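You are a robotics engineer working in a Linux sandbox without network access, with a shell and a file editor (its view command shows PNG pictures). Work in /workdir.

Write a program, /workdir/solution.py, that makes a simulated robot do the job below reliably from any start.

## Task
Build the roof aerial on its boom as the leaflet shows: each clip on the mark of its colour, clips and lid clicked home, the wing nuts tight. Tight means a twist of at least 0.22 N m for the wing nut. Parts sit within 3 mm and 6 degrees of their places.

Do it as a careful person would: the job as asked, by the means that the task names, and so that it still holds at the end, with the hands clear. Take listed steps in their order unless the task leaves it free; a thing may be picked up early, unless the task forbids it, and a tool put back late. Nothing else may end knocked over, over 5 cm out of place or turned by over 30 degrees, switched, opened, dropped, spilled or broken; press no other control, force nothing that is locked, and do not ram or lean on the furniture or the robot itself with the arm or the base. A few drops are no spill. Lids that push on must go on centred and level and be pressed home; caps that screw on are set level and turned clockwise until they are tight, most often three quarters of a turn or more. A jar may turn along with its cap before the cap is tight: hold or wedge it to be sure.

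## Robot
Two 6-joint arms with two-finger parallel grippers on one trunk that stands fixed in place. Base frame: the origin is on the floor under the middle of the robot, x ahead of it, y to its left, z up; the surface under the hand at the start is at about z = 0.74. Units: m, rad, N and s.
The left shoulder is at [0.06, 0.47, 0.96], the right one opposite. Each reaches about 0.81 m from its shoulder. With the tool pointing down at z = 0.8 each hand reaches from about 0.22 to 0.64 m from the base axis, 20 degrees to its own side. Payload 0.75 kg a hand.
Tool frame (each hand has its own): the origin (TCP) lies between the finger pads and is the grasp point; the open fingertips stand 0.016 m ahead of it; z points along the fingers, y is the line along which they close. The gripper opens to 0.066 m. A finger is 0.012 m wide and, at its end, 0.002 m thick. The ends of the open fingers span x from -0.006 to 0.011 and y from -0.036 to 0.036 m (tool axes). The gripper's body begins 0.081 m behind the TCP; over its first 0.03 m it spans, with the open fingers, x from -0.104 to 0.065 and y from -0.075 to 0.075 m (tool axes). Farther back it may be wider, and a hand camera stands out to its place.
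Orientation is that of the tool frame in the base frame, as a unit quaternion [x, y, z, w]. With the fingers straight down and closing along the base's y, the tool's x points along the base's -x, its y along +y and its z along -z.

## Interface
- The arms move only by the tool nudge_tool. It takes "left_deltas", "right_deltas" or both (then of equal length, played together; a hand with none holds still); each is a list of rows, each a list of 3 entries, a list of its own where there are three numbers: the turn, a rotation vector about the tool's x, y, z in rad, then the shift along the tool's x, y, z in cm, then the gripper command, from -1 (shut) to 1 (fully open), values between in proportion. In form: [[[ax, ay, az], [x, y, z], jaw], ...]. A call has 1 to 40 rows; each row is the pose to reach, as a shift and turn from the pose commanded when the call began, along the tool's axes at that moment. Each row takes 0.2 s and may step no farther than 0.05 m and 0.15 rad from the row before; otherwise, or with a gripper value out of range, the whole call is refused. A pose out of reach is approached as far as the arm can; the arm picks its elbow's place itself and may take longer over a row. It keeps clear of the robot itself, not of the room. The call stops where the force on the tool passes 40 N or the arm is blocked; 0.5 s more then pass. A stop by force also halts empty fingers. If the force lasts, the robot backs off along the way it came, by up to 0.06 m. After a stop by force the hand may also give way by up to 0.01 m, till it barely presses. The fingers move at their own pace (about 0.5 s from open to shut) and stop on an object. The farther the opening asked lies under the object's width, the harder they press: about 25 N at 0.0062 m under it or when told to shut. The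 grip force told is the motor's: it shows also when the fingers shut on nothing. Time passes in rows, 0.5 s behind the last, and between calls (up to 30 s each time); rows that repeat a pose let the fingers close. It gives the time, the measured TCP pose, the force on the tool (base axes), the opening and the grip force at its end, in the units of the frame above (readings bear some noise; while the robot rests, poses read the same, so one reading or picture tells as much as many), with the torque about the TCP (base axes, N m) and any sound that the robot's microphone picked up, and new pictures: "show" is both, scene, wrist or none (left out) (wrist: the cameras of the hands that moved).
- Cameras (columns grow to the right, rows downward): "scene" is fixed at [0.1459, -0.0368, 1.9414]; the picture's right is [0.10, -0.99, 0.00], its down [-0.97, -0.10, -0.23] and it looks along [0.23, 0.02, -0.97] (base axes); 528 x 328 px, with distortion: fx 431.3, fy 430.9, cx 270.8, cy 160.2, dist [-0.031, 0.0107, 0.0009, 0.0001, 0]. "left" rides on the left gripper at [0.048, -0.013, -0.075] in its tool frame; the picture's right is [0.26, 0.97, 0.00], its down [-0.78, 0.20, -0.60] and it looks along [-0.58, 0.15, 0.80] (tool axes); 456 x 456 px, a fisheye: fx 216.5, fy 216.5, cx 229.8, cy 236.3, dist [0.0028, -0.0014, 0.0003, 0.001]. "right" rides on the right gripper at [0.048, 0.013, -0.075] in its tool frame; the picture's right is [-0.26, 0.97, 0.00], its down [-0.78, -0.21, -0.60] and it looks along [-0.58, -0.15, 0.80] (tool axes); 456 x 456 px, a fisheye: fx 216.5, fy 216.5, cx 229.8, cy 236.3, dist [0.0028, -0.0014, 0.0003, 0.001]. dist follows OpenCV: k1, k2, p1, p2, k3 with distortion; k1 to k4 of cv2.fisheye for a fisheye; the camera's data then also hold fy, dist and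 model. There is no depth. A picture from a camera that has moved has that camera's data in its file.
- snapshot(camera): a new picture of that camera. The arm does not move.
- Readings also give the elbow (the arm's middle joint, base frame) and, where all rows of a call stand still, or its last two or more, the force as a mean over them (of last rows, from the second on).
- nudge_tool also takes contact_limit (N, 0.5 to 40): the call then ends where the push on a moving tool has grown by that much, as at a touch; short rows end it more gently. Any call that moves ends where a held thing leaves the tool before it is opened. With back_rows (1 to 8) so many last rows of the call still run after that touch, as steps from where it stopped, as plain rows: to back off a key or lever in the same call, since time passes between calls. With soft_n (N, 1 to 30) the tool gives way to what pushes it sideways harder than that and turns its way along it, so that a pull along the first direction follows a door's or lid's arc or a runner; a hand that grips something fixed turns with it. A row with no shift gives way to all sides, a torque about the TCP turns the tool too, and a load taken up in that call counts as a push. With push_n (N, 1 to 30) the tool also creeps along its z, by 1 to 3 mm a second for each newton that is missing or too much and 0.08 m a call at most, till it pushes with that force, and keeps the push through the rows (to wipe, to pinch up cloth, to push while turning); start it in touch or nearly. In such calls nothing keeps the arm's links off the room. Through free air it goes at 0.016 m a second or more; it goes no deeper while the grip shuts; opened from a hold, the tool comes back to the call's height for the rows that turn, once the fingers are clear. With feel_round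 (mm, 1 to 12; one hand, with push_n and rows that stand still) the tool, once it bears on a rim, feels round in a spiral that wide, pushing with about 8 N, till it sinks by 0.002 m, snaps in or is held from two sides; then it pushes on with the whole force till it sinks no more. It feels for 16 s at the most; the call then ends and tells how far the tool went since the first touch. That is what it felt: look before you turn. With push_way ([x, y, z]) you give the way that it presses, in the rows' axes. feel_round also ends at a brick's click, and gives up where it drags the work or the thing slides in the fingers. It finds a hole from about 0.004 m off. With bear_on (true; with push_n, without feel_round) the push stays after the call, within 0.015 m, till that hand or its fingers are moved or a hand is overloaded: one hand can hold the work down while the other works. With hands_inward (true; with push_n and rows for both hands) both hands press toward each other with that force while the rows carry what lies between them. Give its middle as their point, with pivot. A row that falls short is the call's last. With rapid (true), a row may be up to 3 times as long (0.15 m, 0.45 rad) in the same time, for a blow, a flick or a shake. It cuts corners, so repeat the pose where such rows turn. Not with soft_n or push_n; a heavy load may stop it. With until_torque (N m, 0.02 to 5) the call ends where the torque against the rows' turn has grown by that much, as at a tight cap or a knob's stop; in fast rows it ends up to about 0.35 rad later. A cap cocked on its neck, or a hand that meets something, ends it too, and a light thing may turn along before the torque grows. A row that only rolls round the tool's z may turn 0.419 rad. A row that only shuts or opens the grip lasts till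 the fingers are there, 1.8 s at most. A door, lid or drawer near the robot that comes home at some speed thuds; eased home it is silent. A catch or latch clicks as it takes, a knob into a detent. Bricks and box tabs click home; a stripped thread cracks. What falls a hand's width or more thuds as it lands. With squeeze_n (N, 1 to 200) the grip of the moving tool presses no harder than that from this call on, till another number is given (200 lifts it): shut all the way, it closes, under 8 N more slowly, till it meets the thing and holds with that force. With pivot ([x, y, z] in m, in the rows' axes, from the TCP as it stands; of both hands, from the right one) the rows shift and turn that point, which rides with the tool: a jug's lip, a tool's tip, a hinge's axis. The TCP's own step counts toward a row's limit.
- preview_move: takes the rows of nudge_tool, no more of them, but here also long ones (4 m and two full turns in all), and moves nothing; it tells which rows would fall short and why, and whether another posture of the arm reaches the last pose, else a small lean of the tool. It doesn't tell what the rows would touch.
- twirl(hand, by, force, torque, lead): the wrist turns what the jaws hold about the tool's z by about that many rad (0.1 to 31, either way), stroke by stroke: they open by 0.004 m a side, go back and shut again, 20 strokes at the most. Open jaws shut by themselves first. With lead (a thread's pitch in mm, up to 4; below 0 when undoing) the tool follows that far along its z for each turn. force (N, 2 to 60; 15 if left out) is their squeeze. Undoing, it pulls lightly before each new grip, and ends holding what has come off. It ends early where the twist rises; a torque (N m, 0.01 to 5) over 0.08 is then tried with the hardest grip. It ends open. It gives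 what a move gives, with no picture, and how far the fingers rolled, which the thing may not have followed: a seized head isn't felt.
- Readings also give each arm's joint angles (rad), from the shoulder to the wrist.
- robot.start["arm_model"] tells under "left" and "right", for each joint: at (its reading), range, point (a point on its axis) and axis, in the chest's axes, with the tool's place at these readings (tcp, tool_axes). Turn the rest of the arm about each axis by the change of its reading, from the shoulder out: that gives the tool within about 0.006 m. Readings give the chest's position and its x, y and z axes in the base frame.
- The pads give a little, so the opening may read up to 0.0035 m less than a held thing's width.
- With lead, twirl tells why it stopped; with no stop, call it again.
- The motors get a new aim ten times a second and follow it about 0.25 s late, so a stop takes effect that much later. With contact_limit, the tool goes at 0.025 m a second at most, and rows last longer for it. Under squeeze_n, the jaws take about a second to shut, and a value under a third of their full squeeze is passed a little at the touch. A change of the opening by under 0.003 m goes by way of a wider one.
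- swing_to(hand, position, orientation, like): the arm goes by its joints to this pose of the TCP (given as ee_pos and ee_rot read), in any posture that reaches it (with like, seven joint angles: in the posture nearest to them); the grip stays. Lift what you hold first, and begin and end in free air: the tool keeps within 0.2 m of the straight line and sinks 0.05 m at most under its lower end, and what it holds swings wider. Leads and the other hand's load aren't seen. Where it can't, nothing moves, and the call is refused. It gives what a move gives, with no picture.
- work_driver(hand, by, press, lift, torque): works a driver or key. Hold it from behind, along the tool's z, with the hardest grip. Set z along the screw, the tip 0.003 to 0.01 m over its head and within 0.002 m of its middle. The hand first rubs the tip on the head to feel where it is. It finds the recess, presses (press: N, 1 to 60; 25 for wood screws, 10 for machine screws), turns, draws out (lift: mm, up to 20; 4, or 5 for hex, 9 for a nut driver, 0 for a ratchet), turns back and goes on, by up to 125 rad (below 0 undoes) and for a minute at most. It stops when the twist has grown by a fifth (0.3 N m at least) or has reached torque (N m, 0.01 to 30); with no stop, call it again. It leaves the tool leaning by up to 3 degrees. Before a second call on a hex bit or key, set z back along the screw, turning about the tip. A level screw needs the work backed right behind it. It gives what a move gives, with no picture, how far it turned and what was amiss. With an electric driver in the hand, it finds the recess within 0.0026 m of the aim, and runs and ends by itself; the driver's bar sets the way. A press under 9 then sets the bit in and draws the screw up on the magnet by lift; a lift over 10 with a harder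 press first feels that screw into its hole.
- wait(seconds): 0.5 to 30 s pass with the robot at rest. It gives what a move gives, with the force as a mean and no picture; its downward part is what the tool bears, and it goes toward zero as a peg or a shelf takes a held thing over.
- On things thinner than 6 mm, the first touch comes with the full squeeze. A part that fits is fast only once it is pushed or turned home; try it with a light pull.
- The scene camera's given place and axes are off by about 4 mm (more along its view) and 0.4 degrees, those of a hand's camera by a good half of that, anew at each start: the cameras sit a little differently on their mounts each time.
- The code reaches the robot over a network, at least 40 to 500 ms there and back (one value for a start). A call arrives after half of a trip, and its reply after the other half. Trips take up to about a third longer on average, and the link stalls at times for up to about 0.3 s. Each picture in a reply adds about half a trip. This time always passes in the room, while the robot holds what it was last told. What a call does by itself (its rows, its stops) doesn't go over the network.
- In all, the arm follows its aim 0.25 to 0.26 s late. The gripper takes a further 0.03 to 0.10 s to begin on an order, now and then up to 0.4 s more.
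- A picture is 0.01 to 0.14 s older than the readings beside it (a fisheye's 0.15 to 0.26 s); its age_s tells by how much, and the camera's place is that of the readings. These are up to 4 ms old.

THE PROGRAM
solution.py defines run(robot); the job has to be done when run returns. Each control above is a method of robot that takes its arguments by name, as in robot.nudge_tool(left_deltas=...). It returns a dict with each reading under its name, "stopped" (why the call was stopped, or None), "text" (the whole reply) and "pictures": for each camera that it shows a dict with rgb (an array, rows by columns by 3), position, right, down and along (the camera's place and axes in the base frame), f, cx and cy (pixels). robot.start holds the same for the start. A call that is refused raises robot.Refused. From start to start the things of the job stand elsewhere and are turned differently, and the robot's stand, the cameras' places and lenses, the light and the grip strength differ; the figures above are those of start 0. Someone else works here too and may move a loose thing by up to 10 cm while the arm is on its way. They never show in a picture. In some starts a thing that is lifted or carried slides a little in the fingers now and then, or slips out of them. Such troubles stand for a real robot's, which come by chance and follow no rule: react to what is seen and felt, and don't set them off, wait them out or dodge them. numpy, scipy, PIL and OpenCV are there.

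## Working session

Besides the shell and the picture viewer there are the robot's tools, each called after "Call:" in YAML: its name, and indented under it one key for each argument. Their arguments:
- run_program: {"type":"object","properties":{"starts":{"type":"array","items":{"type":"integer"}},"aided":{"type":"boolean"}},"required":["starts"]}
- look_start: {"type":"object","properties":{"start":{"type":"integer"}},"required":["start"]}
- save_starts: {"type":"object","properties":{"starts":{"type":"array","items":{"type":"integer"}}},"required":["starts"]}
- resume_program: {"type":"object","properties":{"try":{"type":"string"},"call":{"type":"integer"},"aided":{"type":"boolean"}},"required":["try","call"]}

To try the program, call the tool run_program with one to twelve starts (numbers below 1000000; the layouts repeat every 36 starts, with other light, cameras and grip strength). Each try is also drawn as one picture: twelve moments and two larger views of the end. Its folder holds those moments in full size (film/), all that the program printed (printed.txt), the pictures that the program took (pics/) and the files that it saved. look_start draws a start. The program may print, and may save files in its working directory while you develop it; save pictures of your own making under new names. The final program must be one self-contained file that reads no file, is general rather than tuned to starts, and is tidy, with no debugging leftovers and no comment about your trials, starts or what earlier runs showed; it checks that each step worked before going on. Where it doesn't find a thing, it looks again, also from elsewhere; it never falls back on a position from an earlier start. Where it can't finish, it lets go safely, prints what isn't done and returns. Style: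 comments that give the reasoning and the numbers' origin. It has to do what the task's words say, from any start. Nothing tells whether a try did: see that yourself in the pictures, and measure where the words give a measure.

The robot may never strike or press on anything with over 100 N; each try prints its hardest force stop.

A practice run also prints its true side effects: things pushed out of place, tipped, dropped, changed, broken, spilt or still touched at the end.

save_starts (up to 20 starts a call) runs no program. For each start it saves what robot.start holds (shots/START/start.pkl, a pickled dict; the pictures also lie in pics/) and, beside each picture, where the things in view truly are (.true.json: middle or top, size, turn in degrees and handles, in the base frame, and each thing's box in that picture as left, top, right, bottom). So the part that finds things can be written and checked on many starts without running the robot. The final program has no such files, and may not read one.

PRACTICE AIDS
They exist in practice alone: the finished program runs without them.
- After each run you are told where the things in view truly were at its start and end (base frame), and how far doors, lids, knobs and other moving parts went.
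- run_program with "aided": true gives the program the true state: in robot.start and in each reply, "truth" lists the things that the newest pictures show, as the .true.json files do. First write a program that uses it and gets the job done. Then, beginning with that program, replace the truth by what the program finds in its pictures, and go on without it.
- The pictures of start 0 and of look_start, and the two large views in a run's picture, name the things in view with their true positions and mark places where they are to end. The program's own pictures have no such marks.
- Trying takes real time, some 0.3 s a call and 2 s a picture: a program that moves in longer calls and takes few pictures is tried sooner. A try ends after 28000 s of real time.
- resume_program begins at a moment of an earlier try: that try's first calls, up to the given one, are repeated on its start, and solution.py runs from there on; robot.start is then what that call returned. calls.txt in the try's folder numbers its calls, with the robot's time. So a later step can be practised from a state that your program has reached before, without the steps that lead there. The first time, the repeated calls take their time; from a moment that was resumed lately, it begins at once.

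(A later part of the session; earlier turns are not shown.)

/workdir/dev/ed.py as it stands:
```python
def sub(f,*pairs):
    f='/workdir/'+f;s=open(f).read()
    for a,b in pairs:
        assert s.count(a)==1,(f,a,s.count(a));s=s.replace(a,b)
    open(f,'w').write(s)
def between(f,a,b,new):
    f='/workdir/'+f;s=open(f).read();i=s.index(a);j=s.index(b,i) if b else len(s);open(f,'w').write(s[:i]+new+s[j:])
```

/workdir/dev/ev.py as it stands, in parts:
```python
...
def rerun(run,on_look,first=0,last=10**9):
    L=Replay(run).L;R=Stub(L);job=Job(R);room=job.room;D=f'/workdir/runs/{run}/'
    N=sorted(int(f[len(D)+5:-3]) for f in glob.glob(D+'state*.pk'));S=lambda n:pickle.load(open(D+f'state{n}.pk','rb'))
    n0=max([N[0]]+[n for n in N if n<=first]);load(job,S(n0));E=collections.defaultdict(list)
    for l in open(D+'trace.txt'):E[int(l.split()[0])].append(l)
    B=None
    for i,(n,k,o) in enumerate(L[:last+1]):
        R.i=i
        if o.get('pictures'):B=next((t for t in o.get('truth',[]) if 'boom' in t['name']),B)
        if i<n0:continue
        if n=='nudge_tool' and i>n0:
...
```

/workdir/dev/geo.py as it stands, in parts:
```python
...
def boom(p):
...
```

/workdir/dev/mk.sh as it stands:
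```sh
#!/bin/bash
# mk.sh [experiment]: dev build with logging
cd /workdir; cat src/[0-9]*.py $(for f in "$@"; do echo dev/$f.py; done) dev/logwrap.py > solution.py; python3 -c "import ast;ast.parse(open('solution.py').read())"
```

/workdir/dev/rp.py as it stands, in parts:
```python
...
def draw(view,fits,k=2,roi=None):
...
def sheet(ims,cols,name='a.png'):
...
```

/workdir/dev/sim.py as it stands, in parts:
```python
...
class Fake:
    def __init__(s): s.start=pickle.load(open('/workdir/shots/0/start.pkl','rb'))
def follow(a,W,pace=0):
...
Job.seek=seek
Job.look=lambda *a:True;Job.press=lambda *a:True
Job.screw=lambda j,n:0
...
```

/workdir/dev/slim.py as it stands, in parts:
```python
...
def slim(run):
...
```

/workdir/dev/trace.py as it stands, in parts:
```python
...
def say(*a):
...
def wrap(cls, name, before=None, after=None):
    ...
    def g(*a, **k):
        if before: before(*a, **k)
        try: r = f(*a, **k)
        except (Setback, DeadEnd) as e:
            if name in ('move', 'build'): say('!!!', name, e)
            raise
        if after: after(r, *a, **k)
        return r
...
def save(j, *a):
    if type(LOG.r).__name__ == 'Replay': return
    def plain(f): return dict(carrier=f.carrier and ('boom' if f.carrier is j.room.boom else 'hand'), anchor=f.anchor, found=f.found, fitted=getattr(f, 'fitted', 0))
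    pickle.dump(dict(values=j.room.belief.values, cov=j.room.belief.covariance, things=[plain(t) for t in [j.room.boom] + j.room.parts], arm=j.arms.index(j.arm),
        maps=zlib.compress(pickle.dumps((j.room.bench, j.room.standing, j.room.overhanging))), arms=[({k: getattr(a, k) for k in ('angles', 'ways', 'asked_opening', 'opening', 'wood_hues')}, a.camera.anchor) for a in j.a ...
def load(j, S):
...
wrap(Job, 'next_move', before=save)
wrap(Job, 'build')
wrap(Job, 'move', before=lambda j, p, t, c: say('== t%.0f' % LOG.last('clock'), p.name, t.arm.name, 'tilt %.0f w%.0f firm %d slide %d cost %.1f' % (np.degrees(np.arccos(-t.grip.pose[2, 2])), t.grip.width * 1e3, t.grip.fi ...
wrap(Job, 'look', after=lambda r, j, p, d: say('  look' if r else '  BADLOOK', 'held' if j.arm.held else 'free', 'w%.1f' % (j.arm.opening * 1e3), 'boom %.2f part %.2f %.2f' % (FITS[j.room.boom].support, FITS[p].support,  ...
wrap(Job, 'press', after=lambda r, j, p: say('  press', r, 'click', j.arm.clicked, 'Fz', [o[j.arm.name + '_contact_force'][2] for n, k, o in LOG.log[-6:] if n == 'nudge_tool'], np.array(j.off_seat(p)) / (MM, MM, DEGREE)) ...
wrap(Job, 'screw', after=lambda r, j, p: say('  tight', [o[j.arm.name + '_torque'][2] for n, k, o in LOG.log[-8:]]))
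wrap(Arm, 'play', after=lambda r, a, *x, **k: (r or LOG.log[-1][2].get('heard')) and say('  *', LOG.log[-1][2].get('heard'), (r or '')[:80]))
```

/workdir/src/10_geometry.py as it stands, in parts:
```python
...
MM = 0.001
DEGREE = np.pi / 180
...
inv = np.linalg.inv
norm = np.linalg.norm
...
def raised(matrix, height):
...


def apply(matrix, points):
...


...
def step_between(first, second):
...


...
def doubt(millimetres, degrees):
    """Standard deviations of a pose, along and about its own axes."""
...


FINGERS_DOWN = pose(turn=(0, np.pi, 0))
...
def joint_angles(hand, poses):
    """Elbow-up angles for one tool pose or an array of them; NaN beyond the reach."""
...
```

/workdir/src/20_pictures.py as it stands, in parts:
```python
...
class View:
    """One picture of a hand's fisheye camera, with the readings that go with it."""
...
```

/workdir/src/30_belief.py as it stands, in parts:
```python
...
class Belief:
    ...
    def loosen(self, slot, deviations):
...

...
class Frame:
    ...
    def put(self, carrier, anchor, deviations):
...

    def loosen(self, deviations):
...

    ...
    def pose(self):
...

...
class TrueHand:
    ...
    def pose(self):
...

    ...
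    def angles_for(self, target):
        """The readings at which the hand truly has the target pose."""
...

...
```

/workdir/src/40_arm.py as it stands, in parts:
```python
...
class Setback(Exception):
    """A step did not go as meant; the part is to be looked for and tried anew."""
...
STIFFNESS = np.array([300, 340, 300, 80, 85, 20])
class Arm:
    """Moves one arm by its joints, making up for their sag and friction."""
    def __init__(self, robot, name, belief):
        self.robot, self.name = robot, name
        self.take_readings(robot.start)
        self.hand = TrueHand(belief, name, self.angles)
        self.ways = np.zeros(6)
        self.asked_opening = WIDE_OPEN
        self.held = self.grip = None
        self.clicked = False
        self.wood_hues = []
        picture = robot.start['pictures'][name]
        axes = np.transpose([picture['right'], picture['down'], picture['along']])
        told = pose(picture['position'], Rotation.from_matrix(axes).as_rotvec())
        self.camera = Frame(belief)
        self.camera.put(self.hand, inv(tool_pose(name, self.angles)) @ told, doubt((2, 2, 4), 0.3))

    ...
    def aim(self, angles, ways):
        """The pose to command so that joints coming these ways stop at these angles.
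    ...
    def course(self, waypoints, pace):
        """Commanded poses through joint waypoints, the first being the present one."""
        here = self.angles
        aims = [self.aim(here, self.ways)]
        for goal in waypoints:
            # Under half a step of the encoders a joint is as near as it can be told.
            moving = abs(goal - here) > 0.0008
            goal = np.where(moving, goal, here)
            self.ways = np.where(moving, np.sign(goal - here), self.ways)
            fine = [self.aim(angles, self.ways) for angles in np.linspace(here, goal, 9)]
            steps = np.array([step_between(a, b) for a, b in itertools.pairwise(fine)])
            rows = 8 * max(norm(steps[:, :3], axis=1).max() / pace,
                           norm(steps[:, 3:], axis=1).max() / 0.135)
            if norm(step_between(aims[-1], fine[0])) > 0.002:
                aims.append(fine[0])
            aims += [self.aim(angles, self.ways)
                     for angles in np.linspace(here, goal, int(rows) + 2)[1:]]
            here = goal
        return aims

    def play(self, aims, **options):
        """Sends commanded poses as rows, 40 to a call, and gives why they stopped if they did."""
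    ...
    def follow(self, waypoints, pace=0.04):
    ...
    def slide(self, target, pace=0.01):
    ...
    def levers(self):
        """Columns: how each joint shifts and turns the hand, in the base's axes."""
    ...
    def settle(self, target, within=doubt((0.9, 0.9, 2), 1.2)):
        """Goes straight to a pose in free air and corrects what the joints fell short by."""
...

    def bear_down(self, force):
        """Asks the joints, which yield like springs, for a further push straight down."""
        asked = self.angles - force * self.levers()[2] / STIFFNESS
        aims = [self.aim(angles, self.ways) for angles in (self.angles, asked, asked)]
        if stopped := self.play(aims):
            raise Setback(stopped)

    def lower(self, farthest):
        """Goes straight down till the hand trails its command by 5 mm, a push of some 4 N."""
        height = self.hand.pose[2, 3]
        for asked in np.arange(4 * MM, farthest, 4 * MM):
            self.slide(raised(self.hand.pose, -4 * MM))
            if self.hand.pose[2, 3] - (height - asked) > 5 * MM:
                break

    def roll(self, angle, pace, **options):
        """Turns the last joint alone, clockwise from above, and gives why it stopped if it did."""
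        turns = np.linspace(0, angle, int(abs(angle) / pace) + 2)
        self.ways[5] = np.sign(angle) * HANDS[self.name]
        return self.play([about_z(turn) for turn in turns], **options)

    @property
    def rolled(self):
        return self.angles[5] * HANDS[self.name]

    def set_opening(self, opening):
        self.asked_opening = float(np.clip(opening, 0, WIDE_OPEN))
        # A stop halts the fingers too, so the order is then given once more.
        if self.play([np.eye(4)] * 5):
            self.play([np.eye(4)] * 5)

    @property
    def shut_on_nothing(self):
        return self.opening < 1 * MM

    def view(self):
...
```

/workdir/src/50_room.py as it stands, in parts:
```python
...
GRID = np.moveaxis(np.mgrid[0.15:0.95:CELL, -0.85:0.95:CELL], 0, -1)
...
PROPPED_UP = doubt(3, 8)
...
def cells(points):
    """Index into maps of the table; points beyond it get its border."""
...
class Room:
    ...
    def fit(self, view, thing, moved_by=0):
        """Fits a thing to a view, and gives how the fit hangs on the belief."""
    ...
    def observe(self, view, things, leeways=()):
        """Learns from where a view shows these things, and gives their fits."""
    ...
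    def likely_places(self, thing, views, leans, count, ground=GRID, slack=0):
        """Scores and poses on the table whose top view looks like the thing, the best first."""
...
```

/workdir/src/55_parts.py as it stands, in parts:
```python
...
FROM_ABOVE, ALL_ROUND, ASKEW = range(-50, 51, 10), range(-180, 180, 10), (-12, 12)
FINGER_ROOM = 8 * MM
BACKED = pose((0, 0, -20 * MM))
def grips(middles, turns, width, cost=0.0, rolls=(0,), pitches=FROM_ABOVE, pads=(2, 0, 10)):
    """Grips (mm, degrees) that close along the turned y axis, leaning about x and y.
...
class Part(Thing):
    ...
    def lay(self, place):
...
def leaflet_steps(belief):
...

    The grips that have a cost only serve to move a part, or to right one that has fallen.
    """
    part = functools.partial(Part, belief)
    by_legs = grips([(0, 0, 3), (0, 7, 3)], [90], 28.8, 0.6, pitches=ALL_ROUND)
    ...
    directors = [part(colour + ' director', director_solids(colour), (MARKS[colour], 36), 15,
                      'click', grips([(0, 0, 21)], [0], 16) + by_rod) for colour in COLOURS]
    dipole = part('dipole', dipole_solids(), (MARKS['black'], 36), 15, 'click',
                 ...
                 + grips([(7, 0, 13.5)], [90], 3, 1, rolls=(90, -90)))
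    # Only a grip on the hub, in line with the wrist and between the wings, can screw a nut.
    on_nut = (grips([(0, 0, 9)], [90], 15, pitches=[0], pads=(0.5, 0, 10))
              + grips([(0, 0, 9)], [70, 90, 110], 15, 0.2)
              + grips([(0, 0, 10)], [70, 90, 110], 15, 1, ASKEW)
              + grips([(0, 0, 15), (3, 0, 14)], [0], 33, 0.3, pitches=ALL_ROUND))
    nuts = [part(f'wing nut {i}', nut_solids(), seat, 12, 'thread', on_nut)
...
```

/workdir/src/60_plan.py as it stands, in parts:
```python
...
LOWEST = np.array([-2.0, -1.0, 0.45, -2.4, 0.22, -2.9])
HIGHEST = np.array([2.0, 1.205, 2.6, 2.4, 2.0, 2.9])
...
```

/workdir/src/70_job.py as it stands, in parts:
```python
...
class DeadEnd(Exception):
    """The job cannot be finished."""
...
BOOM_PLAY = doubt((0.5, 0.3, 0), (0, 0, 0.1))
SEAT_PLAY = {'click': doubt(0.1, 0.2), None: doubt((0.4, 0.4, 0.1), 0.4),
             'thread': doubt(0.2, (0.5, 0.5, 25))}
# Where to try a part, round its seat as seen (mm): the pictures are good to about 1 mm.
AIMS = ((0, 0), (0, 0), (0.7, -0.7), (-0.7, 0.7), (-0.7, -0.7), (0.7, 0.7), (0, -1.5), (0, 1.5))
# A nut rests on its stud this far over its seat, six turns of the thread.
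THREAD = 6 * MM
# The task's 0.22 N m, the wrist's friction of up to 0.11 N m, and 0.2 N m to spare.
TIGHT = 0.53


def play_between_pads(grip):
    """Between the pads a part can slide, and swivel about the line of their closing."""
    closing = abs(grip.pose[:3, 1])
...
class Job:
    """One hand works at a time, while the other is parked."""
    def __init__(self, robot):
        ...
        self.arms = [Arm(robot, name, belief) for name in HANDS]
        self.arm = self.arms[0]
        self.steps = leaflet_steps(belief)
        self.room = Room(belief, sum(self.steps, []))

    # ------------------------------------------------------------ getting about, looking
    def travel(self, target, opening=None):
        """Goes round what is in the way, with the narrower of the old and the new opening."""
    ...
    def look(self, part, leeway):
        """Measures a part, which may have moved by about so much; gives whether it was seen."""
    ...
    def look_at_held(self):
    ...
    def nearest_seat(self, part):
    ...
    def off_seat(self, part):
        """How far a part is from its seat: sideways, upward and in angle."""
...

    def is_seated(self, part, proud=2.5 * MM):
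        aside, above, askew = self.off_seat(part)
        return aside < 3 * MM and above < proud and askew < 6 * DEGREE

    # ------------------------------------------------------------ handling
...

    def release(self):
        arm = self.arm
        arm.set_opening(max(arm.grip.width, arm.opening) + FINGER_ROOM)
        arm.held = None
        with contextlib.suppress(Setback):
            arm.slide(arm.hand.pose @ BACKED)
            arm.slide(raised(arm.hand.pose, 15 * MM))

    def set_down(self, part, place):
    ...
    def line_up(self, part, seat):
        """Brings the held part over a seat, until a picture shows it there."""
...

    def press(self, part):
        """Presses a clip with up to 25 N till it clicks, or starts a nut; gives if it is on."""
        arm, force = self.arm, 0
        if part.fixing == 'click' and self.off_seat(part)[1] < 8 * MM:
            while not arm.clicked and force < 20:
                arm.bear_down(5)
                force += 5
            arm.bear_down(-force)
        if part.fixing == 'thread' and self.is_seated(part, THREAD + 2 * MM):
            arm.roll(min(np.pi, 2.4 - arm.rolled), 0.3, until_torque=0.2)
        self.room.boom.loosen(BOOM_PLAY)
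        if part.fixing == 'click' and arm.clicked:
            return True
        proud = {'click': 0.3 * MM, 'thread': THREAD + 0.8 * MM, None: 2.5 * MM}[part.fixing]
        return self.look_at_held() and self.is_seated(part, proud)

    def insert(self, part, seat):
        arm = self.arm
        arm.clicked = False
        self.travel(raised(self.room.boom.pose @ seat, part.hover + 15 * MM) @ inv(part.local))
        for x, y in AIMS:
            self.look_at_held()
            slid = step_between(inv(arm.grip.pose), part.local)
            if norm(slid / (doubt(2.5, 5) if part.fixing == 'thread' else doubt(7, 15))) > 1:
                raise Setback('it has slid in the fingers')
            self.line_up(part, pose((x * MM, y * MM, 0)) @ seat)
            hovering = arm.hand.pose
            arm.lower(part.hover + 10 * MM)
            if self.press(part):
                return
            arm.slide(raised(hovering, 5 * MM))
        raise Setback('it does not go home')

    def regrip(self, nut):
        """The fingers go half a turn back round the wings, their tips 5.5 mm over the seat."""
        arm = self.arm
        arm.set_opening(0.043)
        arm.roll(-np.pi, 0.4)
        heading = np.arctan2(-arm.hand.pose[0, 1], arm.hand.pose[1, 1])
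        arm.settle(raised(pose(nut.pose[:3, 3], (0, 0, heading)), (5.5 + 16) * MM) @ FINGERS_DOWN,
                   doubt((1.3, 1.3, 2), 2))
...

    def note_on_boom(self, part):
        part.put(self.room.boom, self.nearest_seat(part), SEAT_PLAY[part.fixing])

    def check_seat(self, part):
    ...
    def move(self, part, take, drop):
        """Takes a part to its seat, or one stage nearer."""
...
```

```bash
cd /workdir && for r in 37 41 44 46 51 52 57; do echo "-- $r"; awk '/== t/{f=0} /== t[0-9]* lid .*seat/{f=1} f&&/press|snap|free w|==/' runs/024_start$r/trace.txt | sed -e 's/boom [0-9.]* //g' -e 's/  */ /g' -e 's/look held//g' -e 's/part//g'| cut -c1-150 | tail -5; done; for r in 37 41 44 46 51 52 57; do grep -h "click True" runs/024_start$r/trace.txt | sed -e 's/.*Fz \[//' -e 's/\].*//' | python3 -c "
import sys
print([max(map(float,l.split(','))) for l in sys.stdin])"; done
```

```text
-- 37
332 == t859 lid left tilt 0 w50 firm 1 slide 0 cost 0.5 seat
335 look free w58.4  0.87 0.48 true [-142. -63. 12.] 74.0/0 err [-1.8 -1.4 0.7] 1/0 
381 press True click False Fz [20.0, 21.3, 24.7, 25.9, 10.3] [0.4 0. 0.6]
385 look free w57.8  0.88 0.24 true [ 0. 60. 80.] 90.0/0 err [ 0. -0. -1.5] 1/0 off [0. 0. 0.1]
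-- 41
516 == t1096 lid left tilt 0 w40 firm 1 slide 0 cost 0.5 seat
518 look free w48.3  0.87 0.51 true [-83. 146. 12.] -121.0/0 err [-1.2 -0.4 0.7] 1/0 
533 * snap 
534 press True click True Fz [1.5, 5.4, 7.0, 9.5, 12.6] [ 1.3 -0.9 0.3]
538 look free w47.8  0.81 0.35 true [ 0. 60. 79.] -90.0/0 err [ 0.1 0. -0.5] 0/0 off [ 0. -0. 0.2]
-- 44
307 == t693 lid left tilt 20 w40 firm 1 slide 0 cost 1.0 seat
309 look free w48.4  0.99 0.45 true [-141. -31. 12.] 60.0/0 err [-0.2 0.5 0.5] 0/0 
328 * snap 
329 press True click True Fz [2.1, 6.3, 8.6, 15.2, 12.4, 12.0] [ 1.4 -1. 0.8]
333 look free w47.9  0.97 0.41 true [ 0. 60. 79.] 90.0/0 err [ 0.1 0.1 -0.5] 0/0 off [ 0.1 -0. 0.1]
-- 46
360 == t915 lid left tilt 10 w50 firm 1 slide 0 cost 0.6 seat
363 look free w58.5  1.00 0.48 true [-135. -92. 12.] -45.0/0 err [-0.5 -0.9 0.6] 0/0 
393 * snap 
394 press True click True Fz [2.5, 3.4, 13.3, 10.8, -1.8] [ 0.5 -0.9 0.9]
398 look free w58.0  0.98 0.30 true [ 0. 60. 79.] -90.0/0 err [-0. 0. -0.5] -0/0 off [ 0. -0. 0.1]
-- 51
392 == t782 lid left tilt 0 w50 firm 1 slide 0 cost 0.6 seat
395 look free w58.1  0.98 0.51 true [-137. -43. 12.] 30.0/0 err [0.5 0.1 0.4] -0/0 
411 * snap 
412 press True click True Fz [1.5, 1.8, 5.3, 12.5, 11.8] [ 1.2 -0.9 0.7]
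416 look free w57.7  0.95 0.27 true [ 0. 60. 79.] -90.0/0 err [ 0. -0. -0.5] -0/0 off [ 0. -0. 0.1]
-- 52
316 == t873 lid left tilt 0 w40 firm 1 slide 0 cost 0.6 seat
318 look free w48.3  0.95 0.54 true [105. 209. 12.] 117.0/0 err [ 0.3 -0.6 0.4] -1/0 
341 * snap 
342 press True click True Fz [1.0, 5.3, 11.0, 15.2, 14.4] [ 1.2 -0.9 0.1]
346 look free w47.8  0.96 0.37 true [ 0. 60. 79.] 90.0/0 err [ 0.1 0. -0.6] -1/0 off [ 0. -0.1 0.2]
-- 57
417 look free w48.3  0.89 0.52 true [-144. -59. 12.] 90.0/0 err [0. 0. 0.6] -0/0 
437 press False click False Fz [17.2, 21.3, 22.9, 22.5, 10.8] [0.8 0.5 0.6]
453 press False click False Fz [18.1, 20.0, 23.3, 28.2, 10.9] [0.4 0.4 0.4]
466 press True click False Fz [9.1, 17.5, 16.5, 22.6, 4.9] [0.9 0.3 0.2]
470 look free w47.9  0.86 0.32 true [ 0. 60. 80.] 90.0/0 err [ 0.1 0. -1.5] -0/0 off [0. 0. 0.1]
[10.6, 16.7, 15.3, 17.2, 22.7, 18.4, 16.5, 6.9]
[12.1, 10.3, 10.3, 11.7, 12.8, 15.0, 15.6, 10.3, 12.6]
[9.8, 12.1, 13.6, 17.8, 9.0, 16.5, 20.5, 10.3, 15.2]
[10.6, 10.1, 15.6, 12.0, 17.7, 19.6, 19.4, 14.2, 13.3]
[10.5, 16.4, 14.1, 17.7, 15.1, 24.7, 10.6, 11.9, 12.5]
[11.6, 16.1, 13.5, 18.7, 22.4, 20.3, 11.3, 9.5, 15.2]
[11.3, 8.8, 5.9, 13.4, 16.9, 12.8, 11.8, 15.4]
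```

```bash
cd /workdir/dev && cat slim.py rp.py | head -70; python3 - <<'E'
from slim import *
import collections
for r in (37,41,44,46,51,52,54):
    L=slim('024_start%d'%r)
    c=collections.Counter((n,str(o.get('heard'))) for n,k,o in L if o.get('heard'))
    T={}
    for n,k,o in L:
        if o.get('pictures'):
            for t in o.get('truth',[]): T[t['name']]=t
    print(r,dict(c),[ (n.split()[-2:][0][:3],round(t['centre'][2]*1000)) for n,t in T.items() if 'director' in n or 'lid' in n or 'dipole' in n])
print([k for k in L[5][2]] if L[5][0]=='snapshot' else [list(o) for n,k,o in L if n=='snapshot'][0])
E
```

```text
"""strip pictures from a log, cache it"""
import pickle,os
def slim(run):
    f=f'/workdir/tmp/slim_{run}.pk'
    if not os.path.exists(f):
        L=pickle.load(open(f'/workdir/runs/{run}/log.pkl','rb'))
        for n,k,o in L:
            for p in (o.get('pictures') or {}).values(): p.pop('rgb',None)
        pickle.dump(L,open(f,'wb'))
    return pickle.load(open(f,'rb'))
import glob,functools,cv2
@functools.cache
def files(run):
    F=sorted((f for f in glob.glob(f'/workdir/runs/{run}/pics/*.png')),key=lambda f:int(os.path.basename(f).split('_')[0]))
    C=[i for i,(n,k,o) in enumerate(slim(run)) if n=='snapshot']
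    return dict(zip(C[::-1],F[::-1]))
def pic(run,call): return cv2.imread(files(run)[call])
class Lazy(dict):
    def __missing__(s,k): return pic(*s['at'])[...,::-1].copy()
def full(run):
    L=slim(run)
    for i,(n,k,o) in enumerate(L):
        if n=='snapshot': o['pictures']={c:Lazy(p,at=(run,i)) for c,p in o['pictures'].items()}
    return L
import os;os.environ['OPENBLAS_NUM_THREADS']='1'
import sys,json;sys.path[:0]=[os.environ.get('SOL','/workdir'),'/workdir/dev']
import solution
from solution import *
from slim import full,slim
from cam import things as truth0
class Replay:
    class Refused(Exception): pass
    def __init__(s,run): s.L=full(run);s.start=s.L[0][2];s.i=0
    def __getattr__(s,name):
        def f(**kw):
            s.i+=1;assert s.L[s.i][0]==name,(s.i,name,s.L[s.i][0]);return s.L[s.i][2]
        return f
def err(th,T):
    c=[true_pose(t) for t in T if th.name.rstrip(' 123') in t['name']];d=min((step_between(p,th.pose) for p in c),key=lambda d:norm(d[:3]))
    return np.r_[min(((th.pose-p)[:2,3] for p in c),key=norm)*1e3,(d[5]/DEGREE+90)%180-90]
def draw(view,fits,k=2,roi=None):
    im=cv2.resize((255*(np.clip(view.rgb[...,::-1],0,255)/255.)**.7).astype(np.uint8),None,fx=k,fy=k,interpolation=cv2.INTER_CUBIC)
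    for f in fits:
        if hasattr(f,'outline'):
            for x,y in f.outline.pixels(f.place): cv2.circle(im,(int(((x+.5)*k-.5)*8),int(((y+.5)*k-.5)*8)),5,(0,255,0) if f.good else (0,0,255),-1,cv2.LINE_AA,3)
    return im if roi is None else im[roi[1]*k:roi[3]*k,roi[0]*k:roi[2]*k]
def sheet(ims,cols,name='a.png'):
    ims=list(ims)
    while len(ims)%cols: ims.append(np.zeros_like(ims[0]))
    cv2.imwrite('/workdir/tmp/'+name,np.vstack([np.hstack(ims[i:i+cols]) for i in range(0,len(ims),cols)]))
37 {('nudge_tool', 'snap'): 8} [('red', 790), ('ora', 790), ('yel', 790), ('gre', 790), ('blu', 790), ('pur', 790), ('whi', 790), ('fol', 794), ('dip', 820)]
41 {('nudge_tool', 'snap'): 9} [('red', 790), ('ora', 790), ('yel', 790), ('gre', 790), ('blu', 790), ('pur', 790), ('whi', 790), ('fol', 794), ('dip', 819)]
44 {('nudge_tool', 'snap'): 9} [('red', 790), ('ora', 790), ('yel', 790), ('gre', 790), ('blu', 790), ('pur', 790), ('whi', 790), ('fol', 794), ('dip', 819)]
46 {('nudge_tool', 'snap'): 9, ('nudge_tool', 'pop'): 2} [('red', 773), ('ora', 774), ('yel', 776), ('gre', 777), ('blu', 778), ('pur', 780), ('whi', 781), ('fol', 782), ('dip', 807)]
51 {('nudge_tool', 'snap'): 9} [('red', 790), ('ora', 790), ('yel', 790), ('gre', 790), ('blu', 790), ('pur', 790), ('whi', 790), ('fol', 794), ('dip', 819)]
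52 {('nudge_tool', 'snap'): 9} [('red', 790), ('ora', 790), ('yel', 790), ('gre', 790), ('blu', 790), ('pur', 790), ('whi', 790), ('fol', 794), ('dip', 819)]
54 {('nudge_tool', 'snap'): 1} [('red', 753), ('ora', 791), ('yel', 790), ('gre', 791), ('blu', 753), ('pur', 753), ('whi', 753), ('fol', 758), ('dip', 752)]
['stopped', 'text', 'taken', 'truth', 'pictures']
```

```bash
cd /workdir
grep -n -B2 -A1 "pop" runs/024_start46/trace.txt | cut -c1-160; cd dev; python3 - <<'E'
from slim import *
L=slim('024_start46')
for i,(n,k,o) in enumerate(L):
    if o.get('heard')=='pop': print(i)
E
```

```text
183-698   look held w13.9 boom 0.32 part 0.81 0.16 true [-2. 97. 79.] -60.0/1 err [ 3.3 23.3 -0.6] 0/1 off [ 2.6 10.5  1. ]
184-706   look held w13.9 boom 0.33 part 0.86 0.16 true [-3. 98. 80.] -59.0/1 err [ 3.  23.7 -0.3] -1/0 off [ 0.4 11.8  0.4]
185:710   * pop stopped in row 5 (left hand): the torque grew by the amount asked; the commanded
186-710   roll 2.16 w13.2 at 1.12 tz 0.02 Fz -1 z 818.3
--
199-742   BADLOOK held w13.0 boom 0.12 part 0.37 0.04 true [-11.  93.  85.] -37.0/3 err [ 9.1 26.1 -1.9] -23/0 off [ 2.9 15.2  0.3]
200-747   BADLOOK held w13.2 boom 0.19 part 0.37 0.07 true [-11.  98.  82.] -37.0/2 err [11.  25.5 -1.4] -23/0 off [ 1.4 12.7  0.1]
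201:753   * pop 
202-753   roll 2.14 w13.0 at 2.38 tz 0.07 Fz 8 z 809.6
710
753
```

```bash
cd /workdir/dev && cp -r ../src ../tmp/src_ctx5 && python3 - <<'E'
from ed import *
sub('src/40_arm.py',
("""        self.ways = np.zeros(6)
        self.asked_opening""","""        # Which way each joint last went, and by how much a touch holds it back.
        self.ways = self.behind = np.zeros(6)
        self.asked_opening"""),
("""        here = self.angles
        aims = [self.aim(here, self.ways)]""","""        here, self.behind = self.angles + self.behind, np.zeros(6)
        aims = [self.aim(here, self.ways)]"""),
("""                self.ways = np.zeros(6)
                return reply['stopped']""","""                self.ways = self.behind = np.zeros(6)
                return reply['stopped']"""))
between('src/40_arm.py','    def bear_down','    def roll','''    def lower(self, farthest):
        """Goes straight down till the hand trails its command by 5 mm, a push of some 10 N."""
        for _ in np.arange(4 * MM, farthest, 4 * MM):
            asked = self.hand.angles_for(raised(self.hand.pose, -4 * MM)) + self.behind
            self.follow([asked], 0.01)
            self.behind = asked - self.angles
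            if self.levers()[2] @ self.behind < -5 * MM:
                break

    def push_to_click(self, steps):
        """Asks the springy joints for 5 N more a step, keeping short of the 40 N stop."""
        for _ in range(steps):
            if self.clicked or self.force[2] > 30:
                break
            before = self.angles + self.behind
            asked = before - 5 * self.levers()[2] / STIFFNESS
            if self.play([self.aim(angles, self.ways) for angles in (before, asked, asked)]):
                break
            self.behind = asked - self.angles

    def ease(self, kept=0.0):
        """Keeps a share of the push. With none, each joint is left amid its friction."""
        before = self.aim(self.angles + self.behind, self.ways)
        self.ways, self.behind = self.ways * bool(kept), self.behind * kept
        self.play([before] + [self.aim(self.angles + self.behind, self.ways)] * 2)

''')
sub('src/55_parts.py',
("grips([(0, 0, 21)], [0], 16)","grips([(0, 0, 23)], [0], 16)"),
("""    # Only a grip on the hub, in line with the wrist and between the wings, can screw a nut.
    on_nut = (grips([(0, 0, 9)], [90], 15, pitches=[0], pads=(0.5, 0, 10))
              + grips([(0, 0, 9)], [70, 90, 110], 15, 0.2)
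              + grips([(0, 0, 10)], [70, 90, 110], 15, 1, ASKEW)
""","""    # A nut is screwed by two of its hub's eight flats, with the wrist in line with it.
    flats = [67.5, 112.5]
    on_nut = (grips([(0, 0, 9)], flats, 14, pitches=[0], pads=(0.5, 0, 10))
              + grips([(0, 0, 9)], flats, 14, 0.2) + grips([(0, 0, 9)], [90], 15, 0.4)
              + grips([(0, 0, 10)], flats + [90], 14.5, 1, ASKEW)
"""))
sub('src/70_job.py',
("""    def is_seated(self, part, proud=2.5 * MM):
        aside, above, askew = self.off_seat(part)
        return aside < 3 * MM and above < proud and askew < 6 * DEGREE
""","""    def is_seated(self, part, aside=3 * MM, above=2.5 * MM):
        return np.less(self.off_seat(part), (aside, above, 6 * DEGREE)).all()
"""),
("""        arm = self.arm
        arm.set_opening(max(arm.grip.width""","""        arm = self.arm
        # A hand that still pushed would drop as it opens.
        arm.ease()
        arm.set_opening(max(arm.grip.width"""))
between('src/70_job.py','    def press(self','    def note_on_boom','''    def press(self, part):
        """Lowers the held part onto its seat, and gives whether it went on."""
        arm = self.arm
        arm.lower(part.hover + 10 * MM)
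        if part.fixing == 'click' and self.off_seat(part)[1] < 8 * MM:
            arm.push_to_click(4)
        self.room.boom.loosen(BOOM_PLAY)
        if part.fixing == 'click' and arm.clicked:
            return True
        # Under the full push the part would creep up between the pads.
        arm.ease(kept=0.3)
        seen = self.look_at_held()
        if part.fixing == 'thread':
            # Steel shows badly on metal, so the hand's height will do. Atop its stud a nut
            # stands at least 2 mm higher than on the thread.
            return self.is_seated(part, 2.5 * MM, THREAD + 1.2 * MM)
        return seen and self.is_seated(part, 1.5 * MM if part.fixing == 'click' else 3 * MM)

    def insert(self, part, seat):
        arm = self.arm
        arm.clicked = False
        self.travel(raised(self.room.boom.pose @ seat, part.hover + 15 * MM) @ inv(part.local))
        for x, y in AIMS:
            self.look_at_held()
            bearable = doubt((3, 3, 6), (7, 7, 45)) if part.fixing == 'thread' else doubt(7, 15)
            if norm(step_between(inv(arm.grip.pose), part.local) / bearable) > 1:
                raise Setback('it has slid in the fingers')
            self.line_up(part, pose((x * MM, y * MM, 0)) @ seat)
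            hovering = arm.hand.pose
            if self.press(part):
                return
            if part.fixing == 'thread':
                # Had the thread caught after all, the boom would come up with the nut.
                arm.roll(-0.6, 0.3)
            arm.slide(raised(hovering, 5 * MM))
        raise Setback('it does not go home')

    def regrip(self, nut, height):
        """Goes half a turn back round the wings, and shuts with the tips so high over the seat."""
        arm = self.arm

        def over_stud(tips):
            heading = np.arctan2(-arm.hand.pose[0, 1], arm.hand.pose[1, 1])
            return raised(pose(nut.pose[:3, 3], (0, 0, heading)), tips + 16 * MM) @ FINGERS_DOWN

        arm.ease()
        # The wings span 34 mm; the tips rise so as to pass over the strap's hump.
        arm.set_opening(43 * MM)
        if arm.rolled > np.pi + LOWEST[5]:
            arm.settle(over_stud(13 * MM), doubt(3, 4))
            arm.roll(-np.pi, 0.4)
        arm.settle(over_stud(height), doubt((1.3, 1.3, 2), 2))
        arm.set_opening(0)
        if arm.opening < 8 * MM:
            raise Setback('the fingers missed its hub')

    def tighten(self):
        """Turns on in small steps, each adding about 0.1 N m once a nut bears; gives if tight."""
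        arm = self.arm
        for _ in range(12):
            if arm.torque[2] < TIGHT and arm.rolled < HIGHEST[5]:
                arm.roll(0.1, 0.3)
        tight = arm.torque[2] >= TIGHT
        # The wrist unwinds, so as not to flick on as the fingers open.
        arm.roll(-0.04, 0.3)
        return tight

    def screw(self, nut):
        """Half a turn at a time. Should the hub slip, the fingers' edges drive the wings."""
        arm = self.arm
        arm.roll(min(1.5, STROKE_END - arm.rolled), 0.3, until_torque=0.2)
        self.note_on_boom(nut)
        turns = 0
        for _ in range(24):
            try:
                # The tips go a third of the way up the hub, which sinks 1 mm a turn.
                self.regrip(nut, max(THREAD + (3 - turns) * MM, 5.5 * MM))
            except Setback:
                self.back_off()
                self.check_seat(nut, doubt((2, 2, 4), (3, 3, 50)))
                continue
            start = arm.rolled
            stopped = arm.roll(STROKE_END - start, 0.3, until_torque=0.2)
            turns += (arm.rolled - start) / (2 * np.pi)
            # A rising twist before the fourth of the six turns is a rub, not the seat.
            if stopped and turns > 3.5 and self.tighten():
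                nut.put(arm.hand, inv(arm.grip.pose), SEAT_PLAY['thread'])
                return
        raise Setback('it does not get tight')

    def thumb(self, part, held_at):
        """Presses a clip home with the shut fingertips, leaning as the hand did that held it."""
        arm, over = self.arm, held_at.copy()
        top = apply(part.pose, part.shape.high * (0, 0, 1))
        over[:3, 3] += top - apply(held_at, FINGERTIPS)
        arm.set_opening(3 * MM)
        arm.settle(raised(over, 10 * MM), doubt((1.5, 1.5, 3), 3))
        arm.lower(40 * MM)
        arm.push_to_click(6)
        self.back_off()
        arm.set_opening(arm.grip.width + FINGER_ROOM)

''')
E
grep -n "def note_on_boom" -A28 ../src/70_job.py
```

```text
316:    def note_on_boom(self, part):
317-        part.put(self.room.boom, self.nearest_seat(part), SEAT_PLAY[part.fixing])
318-
319-    def check_seat(self, part):
320-        self.room.boom.loosen(BOOM_PLAY)
321-        self.look(part, doubt(2, 3))
322-        part.fitted = self.is_seated(part)
323-
324-    def fasten(self, part):
325-        """Lets go of a part on its seat, and checks that it stays there."""
326-        if part.fixing == 'thread':
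327-            self.screw(part)
328-        self.note_on_boom(part)
329-        self.release()
330-        self.check_seat(part)
331-        # What has clicked or been drawn tight is fast, and pulling at it would lift the boom.
332-        part.fitted |= part.fixing == 'thread' or part.fixing == 'click' and self.arm.clicked
333-        if not part.fitted:
334-            raise Setback('it does not sit right')
335-
336-    def move(self, part, take, drop):
337-        """Takes a part to its seat, or one stage nearer."""
338-        self.grasp(part, take)
339-        self.lift(take)
340-        if drop.seat is None:
341-            self.set_down(part, drop.place)
342-        else:
343-            self.insert(part, drop.seat)
344-            self.fasten(part)
```

```bash
cd /workdir/dev && python3 - <<'E'
from ed import *
sub('src/70_job.py',
("""AIMS = ((0, 0), (0, 0), (0.7, -0.7), (-0.7, 0.7), (-0.7, -0.7), (0.7, 0.7), (0, -1.5), (0, 1.5))""",
"""AIMS = ((0, 0), (0, 0), (0.7, -0.7), (-0.7, 0.7), (-0.7, -0.7), (0.7, 0.7))"""),
("""TIGHT = 0.53
""","""TIGHT = 0.53
# Where the wrist ends a stroke (rad), which leaves it half a radian to draw a nut tight.
STROKE_END = 2.4
FINGERTIPS = np.array([3, 0, 16]) * MM
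"""),
("""    def release(self):
        arm = self.arm
""","""    def back_off(self):
        with contextlib.suppress(Setback):
            self.arm.slide(self.arm.hand.pose @ BACKED)
            self.arm.slide(raised(self.arm.hand.pose, 15 * MM))

    def release(self):
        arm = self.arm
"""),
("""        arm.held = None
        with contextlib.suppress(Setback):
            arm.slide(arm.hand.pose @ BACKED)
            arm.slide(raised(arm.hand.pose, 15 * MM))
""","""        arm.held = None
        self.back_off()
"""),
("""        arm = self.arm

        def over_stud(tips):
            heading = np.arctan2(-arm.hand.pose[0, 1], arm.hand.pose[1, 1])
            return raised(pose(nut.pose[:3, 3], (0, 0, heading)), tips + 16 * MM) @ FINGERS_DOWN
""","""        arm, seat = self.arm, (self.room.boom.pose @ nut.seats[0])[:3, 3]

        def over_stud(tips):
            heading = np.arctan2(-arm.hand.pose[0, 1], arm.hand.pose[1, 1])
            return raised(pose(seat, (0, 0, heading)), tips + FINGERTIPS[2]) @ FINGERS_DOWN
"""))
between('src/70_job.py','    def screw(self','    def move(self','''    def screw(self, nut):
        """Half a turn at a time. Should the hub slip, the fingers' edges drive the wings."""
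        arm, turns, misses = self.arm, 0, 0
        arm.roll(min(1.5, STROKE_END - arm.rolled), 0.3, until_torque=0.2)
        self.note_on_boom(nut)
        for _ in range(26):
            try:
                # The tips keep 3 mm over the foot of the nut, which sinks 1 mm a turn.
                self.regrip(nut, max(THREAD + (3 - turns) * MM, 5.5 * MM) - misses * MM)
            except Setback:
                misses += 1
                if misses > 2:
                    raise
                self.release()
                self.room.boom.loosen(BOOM_PLAY)
                self.room.observe(arm.view(), [self.room.boom])
                continue
            start, misses = arm.rolled, 0
            stopped = arm.roll(STROKE_END - start, 0.3, until_torque=0.2)
            turns += (arm.rolled - start) / (2 * np.pi)
            # A rising twist before the fourth of the six turns is a rub, not the seat.
            if stopped and turns > 3.5 and self.tighten():
                nut.put(arm.hand, inv(arm.grip.pose), SEAT_PLAY['thread'])
                return
        raise DeadEnd(f'{nut.name} does not get tight')

    def thumb(self, part):
        """Presses a clip home with the shut fingertips, which cannot slide down it as pads do."""
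        arm = self.arm
        way = apply(part.pose, part.shape.high * (0, 0, 1)) - apply(arm.hand.pose, FINGERTIPS)
        over = raised(pose(way) @ arm.hand.pose, 10 * MM)
        arm.set_opening(3 * MM)
        arm.settle(over, doubt((1.5, 1.5, 3), 3))
        arm.lower(40 * MM)
        arm.push_to_click(6)
        self.back_off()
        arm.set_opening(arm.grip.width + FINGER_ROOM)

    def note_on_boom(self, part):
        part.put(self.room.boom, self.nearest_seat(part), SEAT_PLAY[part.fixing])

    def fasten(self, part):
        """Lets go of a part on its seat, and checks that it stays there."""
        if part.fixing == 'thread':
            self.screw(part)
        self.note_on_boom(part)
        self.release()
        if part.fixing == 'click' and not self.arm.clicked:
            self.thumb(part)
        self.room.boom.loosen(BOOM_PLAY)
        self.look(part, doubt(2, 3))
        # A clip that has not clicked stands only 1 mm proud, so the sound must tell.
        part.fitted = {'click': self.arm.clicked, 'thread': True,
                       None: self.is_seated(part)}[part.fixing]
        if not part.fitted:
            raise Setback('it does not sit right')

''')
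sub('dev/trace.py',("wrap(Job, 'screw',","""wrap(Job, 'thumb', after=lambda r, j, p: say('  thumb', j.arm.clicked, [o[j.arm.name + '_contact_force'][2] for n, k, o in LOG.log[-10:-3]]))
wrap(Job, 'screw',"""),("if name in ('move', 'build')","if name in ('move', 'build', 'regrip')"),("wrap(Job, 'build')","wrap(Job, 'build')\nwrap(Job, 'regrip')"))
sub('dev/sim.py',("Job.look=lambda *a:True;Job.press=lambda *a:True","""Job.look=lambda *a:True;Arm.ease=lambda *a,**k:0
def press(j,p): j.arm.lower(p.hover+.01);j.arm.clicked=True;return True
Job.press=press"""))
E
./mk.sh; grep -n "find\|seek\|sought" ../runs/024_start{51,54,57,52}/trace.txt | cut -c1-170 | head -40; cat t1.py
```

```text
../runs/024_start51/trace.txt:47:228 seek white director
../runs/024_start51/trace.txt:48:251 find white director True 3 [543.6 -29.4 740. ] tilt 0
../runs/024_start51/trace.txt:49:251   sought true [113. -37.  13.] 5.0/0 err [ 0.4 -0.1  0.3] -0/0
../runs/024_start51/trace.txt:169:727 seek wing nut 2
../runs/024_start51/trace.txt:170:748 find wing nut 2 False 3 [ 371.2 -232.   745.9] tilt 50
../runs/024_start51/trace.txt:171:754 find wing nut 2 False 3 [ 377.3 -187.7  745.2] tilt 54
../runs/024_start51/trace.txt:172:760 find wing nut 2 False 3 [ 395.9 -150.1  746.4] tilt 52
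../runs/024_start51/trace.txt:173:767 find wing nut 2 False 3 [511.2  68.  745.9] tilt 50
../runs/024_start51/trace.txt:174:807 find wing nut 2 False 3 [574.9  57.2 747.6] tilt 90
../runs/024_start51/trace.txt:175:813 find wing nut 2 False 3 [476.  -52.  761.8] tilt 180
../runs/024_start51/trace.txt:176:820 find wing nut 2 False 3 [460.8 106.7 746.7] tilt 42
../runs/024_start51/trace.txt:177:827 find wing nut 2 False 3 [476.4  61.6 761.8] tilt 180
../runs/024_start54/trace.txt:394:1783 seek white director
../runs/024_start54/trace.txt:395:1805 find white director False 3 [612.5  83.9 767. ] tilt 180
../runs/024_start54/trace.txt:396:1812 find white director True 3 [605.7 -22.3 739.2] tilt 3
../runs/024_start54/trace.txt:397:1812   sought true [  73. -127.   13.] -52.0/0 err [ 1.2 -0.5 -1.4] -2/3
../runs/024_start57/trace.txt:10:57 seek red director
../runs/024_start57/trace.txt:11:78 find red director True 3 [ 328.5 -147.   740. ] tilt 0
../runs/024_start57/trace.txt:12:78   sought true [-142. -205.   13.] 0.0/0 err [ 0.2 -0.5  0.9] -0/0
../runs/024_start57/trace.txt:122:501 seek saddle
../runs/024_start57/trace.txt:123:524 find saddle True 3 [517.8 457.1 756. ] tilt 180
../runs/024_start57/trace.txt:124:524   sought true [ 45. 400.   8.] 179.0/0 err [-0.5 -0.7 -0. ] 0/180
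../runs/024_start57/trace.txt:129:540 seek saddle
../runs/024_start57/trace.txt:130:555 find saddle True 3 [377.4 584.7 740. ] tilt 0
../runs/024_start57/trace.txt:131:555   sought true [-96. 528.   8.] -45.0/0 err [-0.2 -1.3  0.4] 0/0
../runs/024_start52/trace.txt:5:38 seek red director
../runs/024_start52/trace.txt:6:53 find red director True 3 [ 447.  -498.8  740. ] tilt 0
../runs/024_start52/trace.txt:7:53   sought true [  24. -501.   13.] 3.0/0 err [-0.4  0.1  0.2] -1/0
from rp import *
def views_of(run,job):
    V=[];arms=job.arms
    for n,k,o in arms[0].robot.L[1:]:
        if n=='snapshot':
            (h,p),=o['pictures'].items()
            if h!='scene':V.append(View(arms[h=='right'],p));V[-1].truth=o.get('truth',[])
        else:
            for a in arms:a.take_readings(o);a.hand.read(a.angles)
        if len(V)==16: break
    return V
def perceive(run):
    robot=Replay(run);job=Job(robot);room=job.room;V=views_of(run,job);T={}
    for v in V:
        for t in v.truth: T[t['name'],tuple(np.round(t['centre'],2))]=t
    T=list(T.values()) or truth0(int(run.split('start')[1])%36)
    it=iter(V);solution.lookouts=lambda a:[np.eye(4) for v in V if v.arm is a];job.view_from=lambda *a:next(it)
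    for a in job.arms:a.follow=lambda *a:0
    t0=time.time();job.survey();b=room.boom
    def er(th):
        try: return err(th,T)-e
        except ValueError: return np.zeros(3)
    e=err(b,T);print(run,'%.0fs'%(time.time()-t0),e,[(th.name,th.found,er(th)) for th in room.parts if not th.found or (abs(er(th))>(2.5,2.5,5)).any()],flush=True)
    return job,V,T
if __name__=='__main__':
    for r in sys.argv[1:]: perceive(r)
```

```bash
cd /workdir && ls runs/024_start57 | tr '\n' ' '; ls runs/024_start57/pics | tail -30 | tr '\n' ' '; sed -n 112,140p runs/024_start57/trace.txt | cut -c1-150; cat runs/024_start57/calls.txt 2>/dev/null | sed -n 515,526p
```

```text
calls.txt film film.png pics printed.txt solution.py state122.pk state158.pk state187.pk state235.pk state262.pk state277.pk state300.pk state324.pk state35.pk state362.pk state395.pk state414.pk state470.pk state489.pk state524.pk state53.pk state555.pk state78.pk trace.txt 567_left.json 567_left.png 570_left.json 570_left.png 572_left.json 572_left.png 574_left.json 574_left.png 577_left.json 577_left.png 584_left.json 584_left.png 586_left.json 586_left.png 593_left.json 593_left.png 595_left.json 595_left.png 598_left.json 598_left.png 600_left.json 600_left.png 602_left.json 602_left.png 604_left.json 604_left.png 606_left.json 606_left.png 609_left.json 609_left.png 473   look free w39.9 boom 0.00 part 0.86 0.43 true [-17. 521.   8.] -161.0/0 err [-0.6 -0.6  0.2] -1/0 
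482   look held w31.1 boom 0.00 part 0.88 0.42 true [-18. 520.  47.] -162.0/0 err [-0.1 -1.   0.2] -0/0 
484   look held w31.1 boom 0.00 part 0.87 0.51 true [ 13. 468.  36.] -165.0/1 err [-0.5 -1.3 -0.4] -1/1 
489   look free w40.1 boom 0.00 part 0.96 0.46 true [ 15. 469.   8.] -165.0/0 err [-0.7 -0.3  0.1] -1/0 
489 == t1238 saddle left tilt 0 w32 firm 1 slide 0 cost 0.0 seat
491   look free w40.1 boom 0.00 part 0.64 0.58 true [ 15. 469.   8.] -165.0/0 err [-0.4 -0.2  0.1] -1/0 
497   look held w31.1 boom 0.00 part 0.70 0.62 true [ 15. 470.  46.] -165.0/0 err [ 0.2 -0.8  0.1] -0/0 
498   * None stopped in row 13 (left hand): the held thing left the tool; the commanded pose 
498 !!! move it slipped out of the fingers
498 free_hand saddle
501 seek saddle
524 find saddle True 3 [517.8 457.1 756. ] tilt 180
524   sought true [ 45. 400.   8.] 179.0/0 err [-0.5 -0.7 -0. ] 0/180
524 == t1325 saddle left tilt 180 w32 firm 0 slide 0 cost 17.5 table [394.3 569.7] lean 120
527   look free w39.9 boom 0.00 part 0.83 0.34 true [ 45. 400.   8.] 179.0/0 err [-0.2 -0.5 -0. ] 0/180 
534   look held w31.3 boom 0.89 part 0.74 0.39 true [ 44. 401.  49.] 180.0/0 err [ 0.7 -0.9 -0.4] -1/180 
536   look held w31.3 boom 0.00 part 0.78 0.32 true [-84. 514.  76.] -44.0/60 err [ 2.1 -0.6  0.3] -1/120 
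540 seek saddle
555 find saddle True 3 [377.4 584.7 740. ] tilt 0
555   sought true [-96. 528.   8.] -45.0/0 err [-0.2 -1.3  0.4] 0/0
555 == t1411 saddle left tilt 20 w32 firm 1 slide 0 cost 1.0 seat
515 1296.6 s nudge_tool
516 1296.9 s snapshot
517 1300.1 s nudge_tool
518 1300.4 s snapshot
519 1313.7 s nudge_tool
520 1314.1 s snapshot
521 1319.7 s nudge_tool
522 1320.0 s snapshot
523 1324.6 s nudge_tool
524 1324.9 s snapshot
525 1334.9 s nudge_tool
526 1339.5 s nudge_tool
```

```bash
cd /workdir/dev && cat ../runs/024_start57/pics/524_left.json | tr -d ' \n' | cut -c1-500; echo; cat > t9.py <<'E'
"""merits of each rest on the close views before a 'find' (pictures + state only)"""
from rp import *
import glob
class Fake:
    def __init__(s): s.start=pickle.load(open('/workdir/shots/0/start.pkl','rb'))
def setup(run,calls):
    D=f'/workdir/runs/{run}/';N=sorted(int(f[len(D)+5:-3]) for f in glob.glob(D+'state*.pk'))
    job=Job(Fake());load(job,pickle.load(open(D+'state%d.pk'%min(n for n in N if n>=calls[-1]),'rb')));V=[]
    for c in calls:
        f=glob.glob(D+'pics/%03d_*.png'%c)[0];h=f.split('_')[-1][:-4];p=json.load(open(f[:-3]+'json'));p['rgb']=cv2.imread(f)[...,::-1].copy();a=job.arms[h=='right']
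        cam=pose(p['position'],Rotation.from_matrix(np.transpose([p['right'],p['down'],p['along']])).as_rotvec())
        a.angles=joint_angles(h,cam@inv(a.camera.anchor));a.opening=.066;V.append(View(a,p))
    return job,V
def merits(job,V,part):
    room=job.room;row,column=np.maximum(cells(part.pose[:3,3]),100);ground=GRID[row-100:row+100,column-100:column+100];part.found=False;out=[];ims=[]
    for rest in part.rests:
        for sc,place in room.likely_places(part,V,[rest],1,ground):
            part.lay(place);F=[room.fit(v,part,PROPPED_UP)[0] for v in V]
            out.append('%.0f: t%.2f s%.2f c%.2f'%(np.degrees(np.arccos(rest[2,2])),sc,sum(f.support for f in F),sum(f.contrast for f in F)));ims+=[draw(v,[f],1) for v,f in zip(V,F)]
    print(part.name,' | '.join(out));return ims
if __name__=='__main__':
    for a in sys.argv[1:]:
        run,c,name=a.split(':');c=int(c);job,V=setup(run.replace('_','_start'),[c-4,c-2,c])
        ims=merits(job,V,next(p for p in job.room.parts if p.name.startswith(name)))
        if a==sys.argv[1]: sheet(ims,3)
E
python3 t9.py 024_57:524:saddle 024_57:555:saddle 024_57:78:red 024_52:53:red 024_51:251:white
```

```text
cat: ../runs/024_start57/pics/524_left.json: No such file or directory
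Traceback (most recent call last):
  File "/workdir/dev/t9.py", line 23, in <module>
    run,c,name=a.split(':');c=int(c);job,V=setup(run.replace('_','_start'),[c-4,c-2,c])
                                           ~~~~~^^^^^^^^^^^^^^^^^^^^^^^^^^^^^^^^^^^^^^^
  File "/workdir/dev/t9.py", line 8, in setup
    job=Job(Fake());load(job,pickle.load(open(D+'state%d.pk'%min(n for n in N if n>=calls[-1]),'rb')));V=[]
                    ^^^^
NameError: name 'load' is not defined. Did you mean: 'float'?
```

```bash
cd /workdir/dev && ./mk.sh trace && python3 - <<'E'
from ed import *
sub('dev/t9.py',("""    for c in calls:
        f=glob.glob(D+'pics/%03d_*.png'%c)[0];""","""    F=sorted(glob.glob(D+'pics/*.png'),key=lambda f:int(os.path.basename(f).split('_')[0]));C=[int(l.split()[0]) for l in open(D+'calls.txt') if 'snapshot' in l];M=dict(zip(C[::-1],F[::-1]))
    for c in calls:
        f=M[c];"""))
E
python3 t9.py 024_57:524:saddle 024_57:555:saddle 024_57:78:red 024_52:53:red 024_51:251:white
```

```text
saddle 0: t0.88 s1.96 c1.47 | 180: t0.87 s2.41 c1.29 | 90: t0.33 s1.09 c0.86
saddle 0: t0.83 s2.48 c1.69 | 180: t0.81 s2.43 c1.60 | 90: t0.52 s1.47 c1.01
red director 0: t0.86 s2.85 c1.95 | 90: t0.65 s1.54 c1.31 | 180: t0.68 s1.87 c1.32
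red director 0: t0.75 s2.58 c1.73 | 90: t0.62 s1.36 c1.08 | 180: t0.67 s1.70 c1.42
white director 0: t0.80 s2.71 c1.44 | 90: t0.71 s1.82 c1.05 | 180: t0.70 s1.67 c0.89
```

```bash
cd /workdir/tmp && python3 -c "
import cv2
im=cv2.imread('a.png');cv2.imwrite('a.png',im[:912])"
```

```text
(no output)
```

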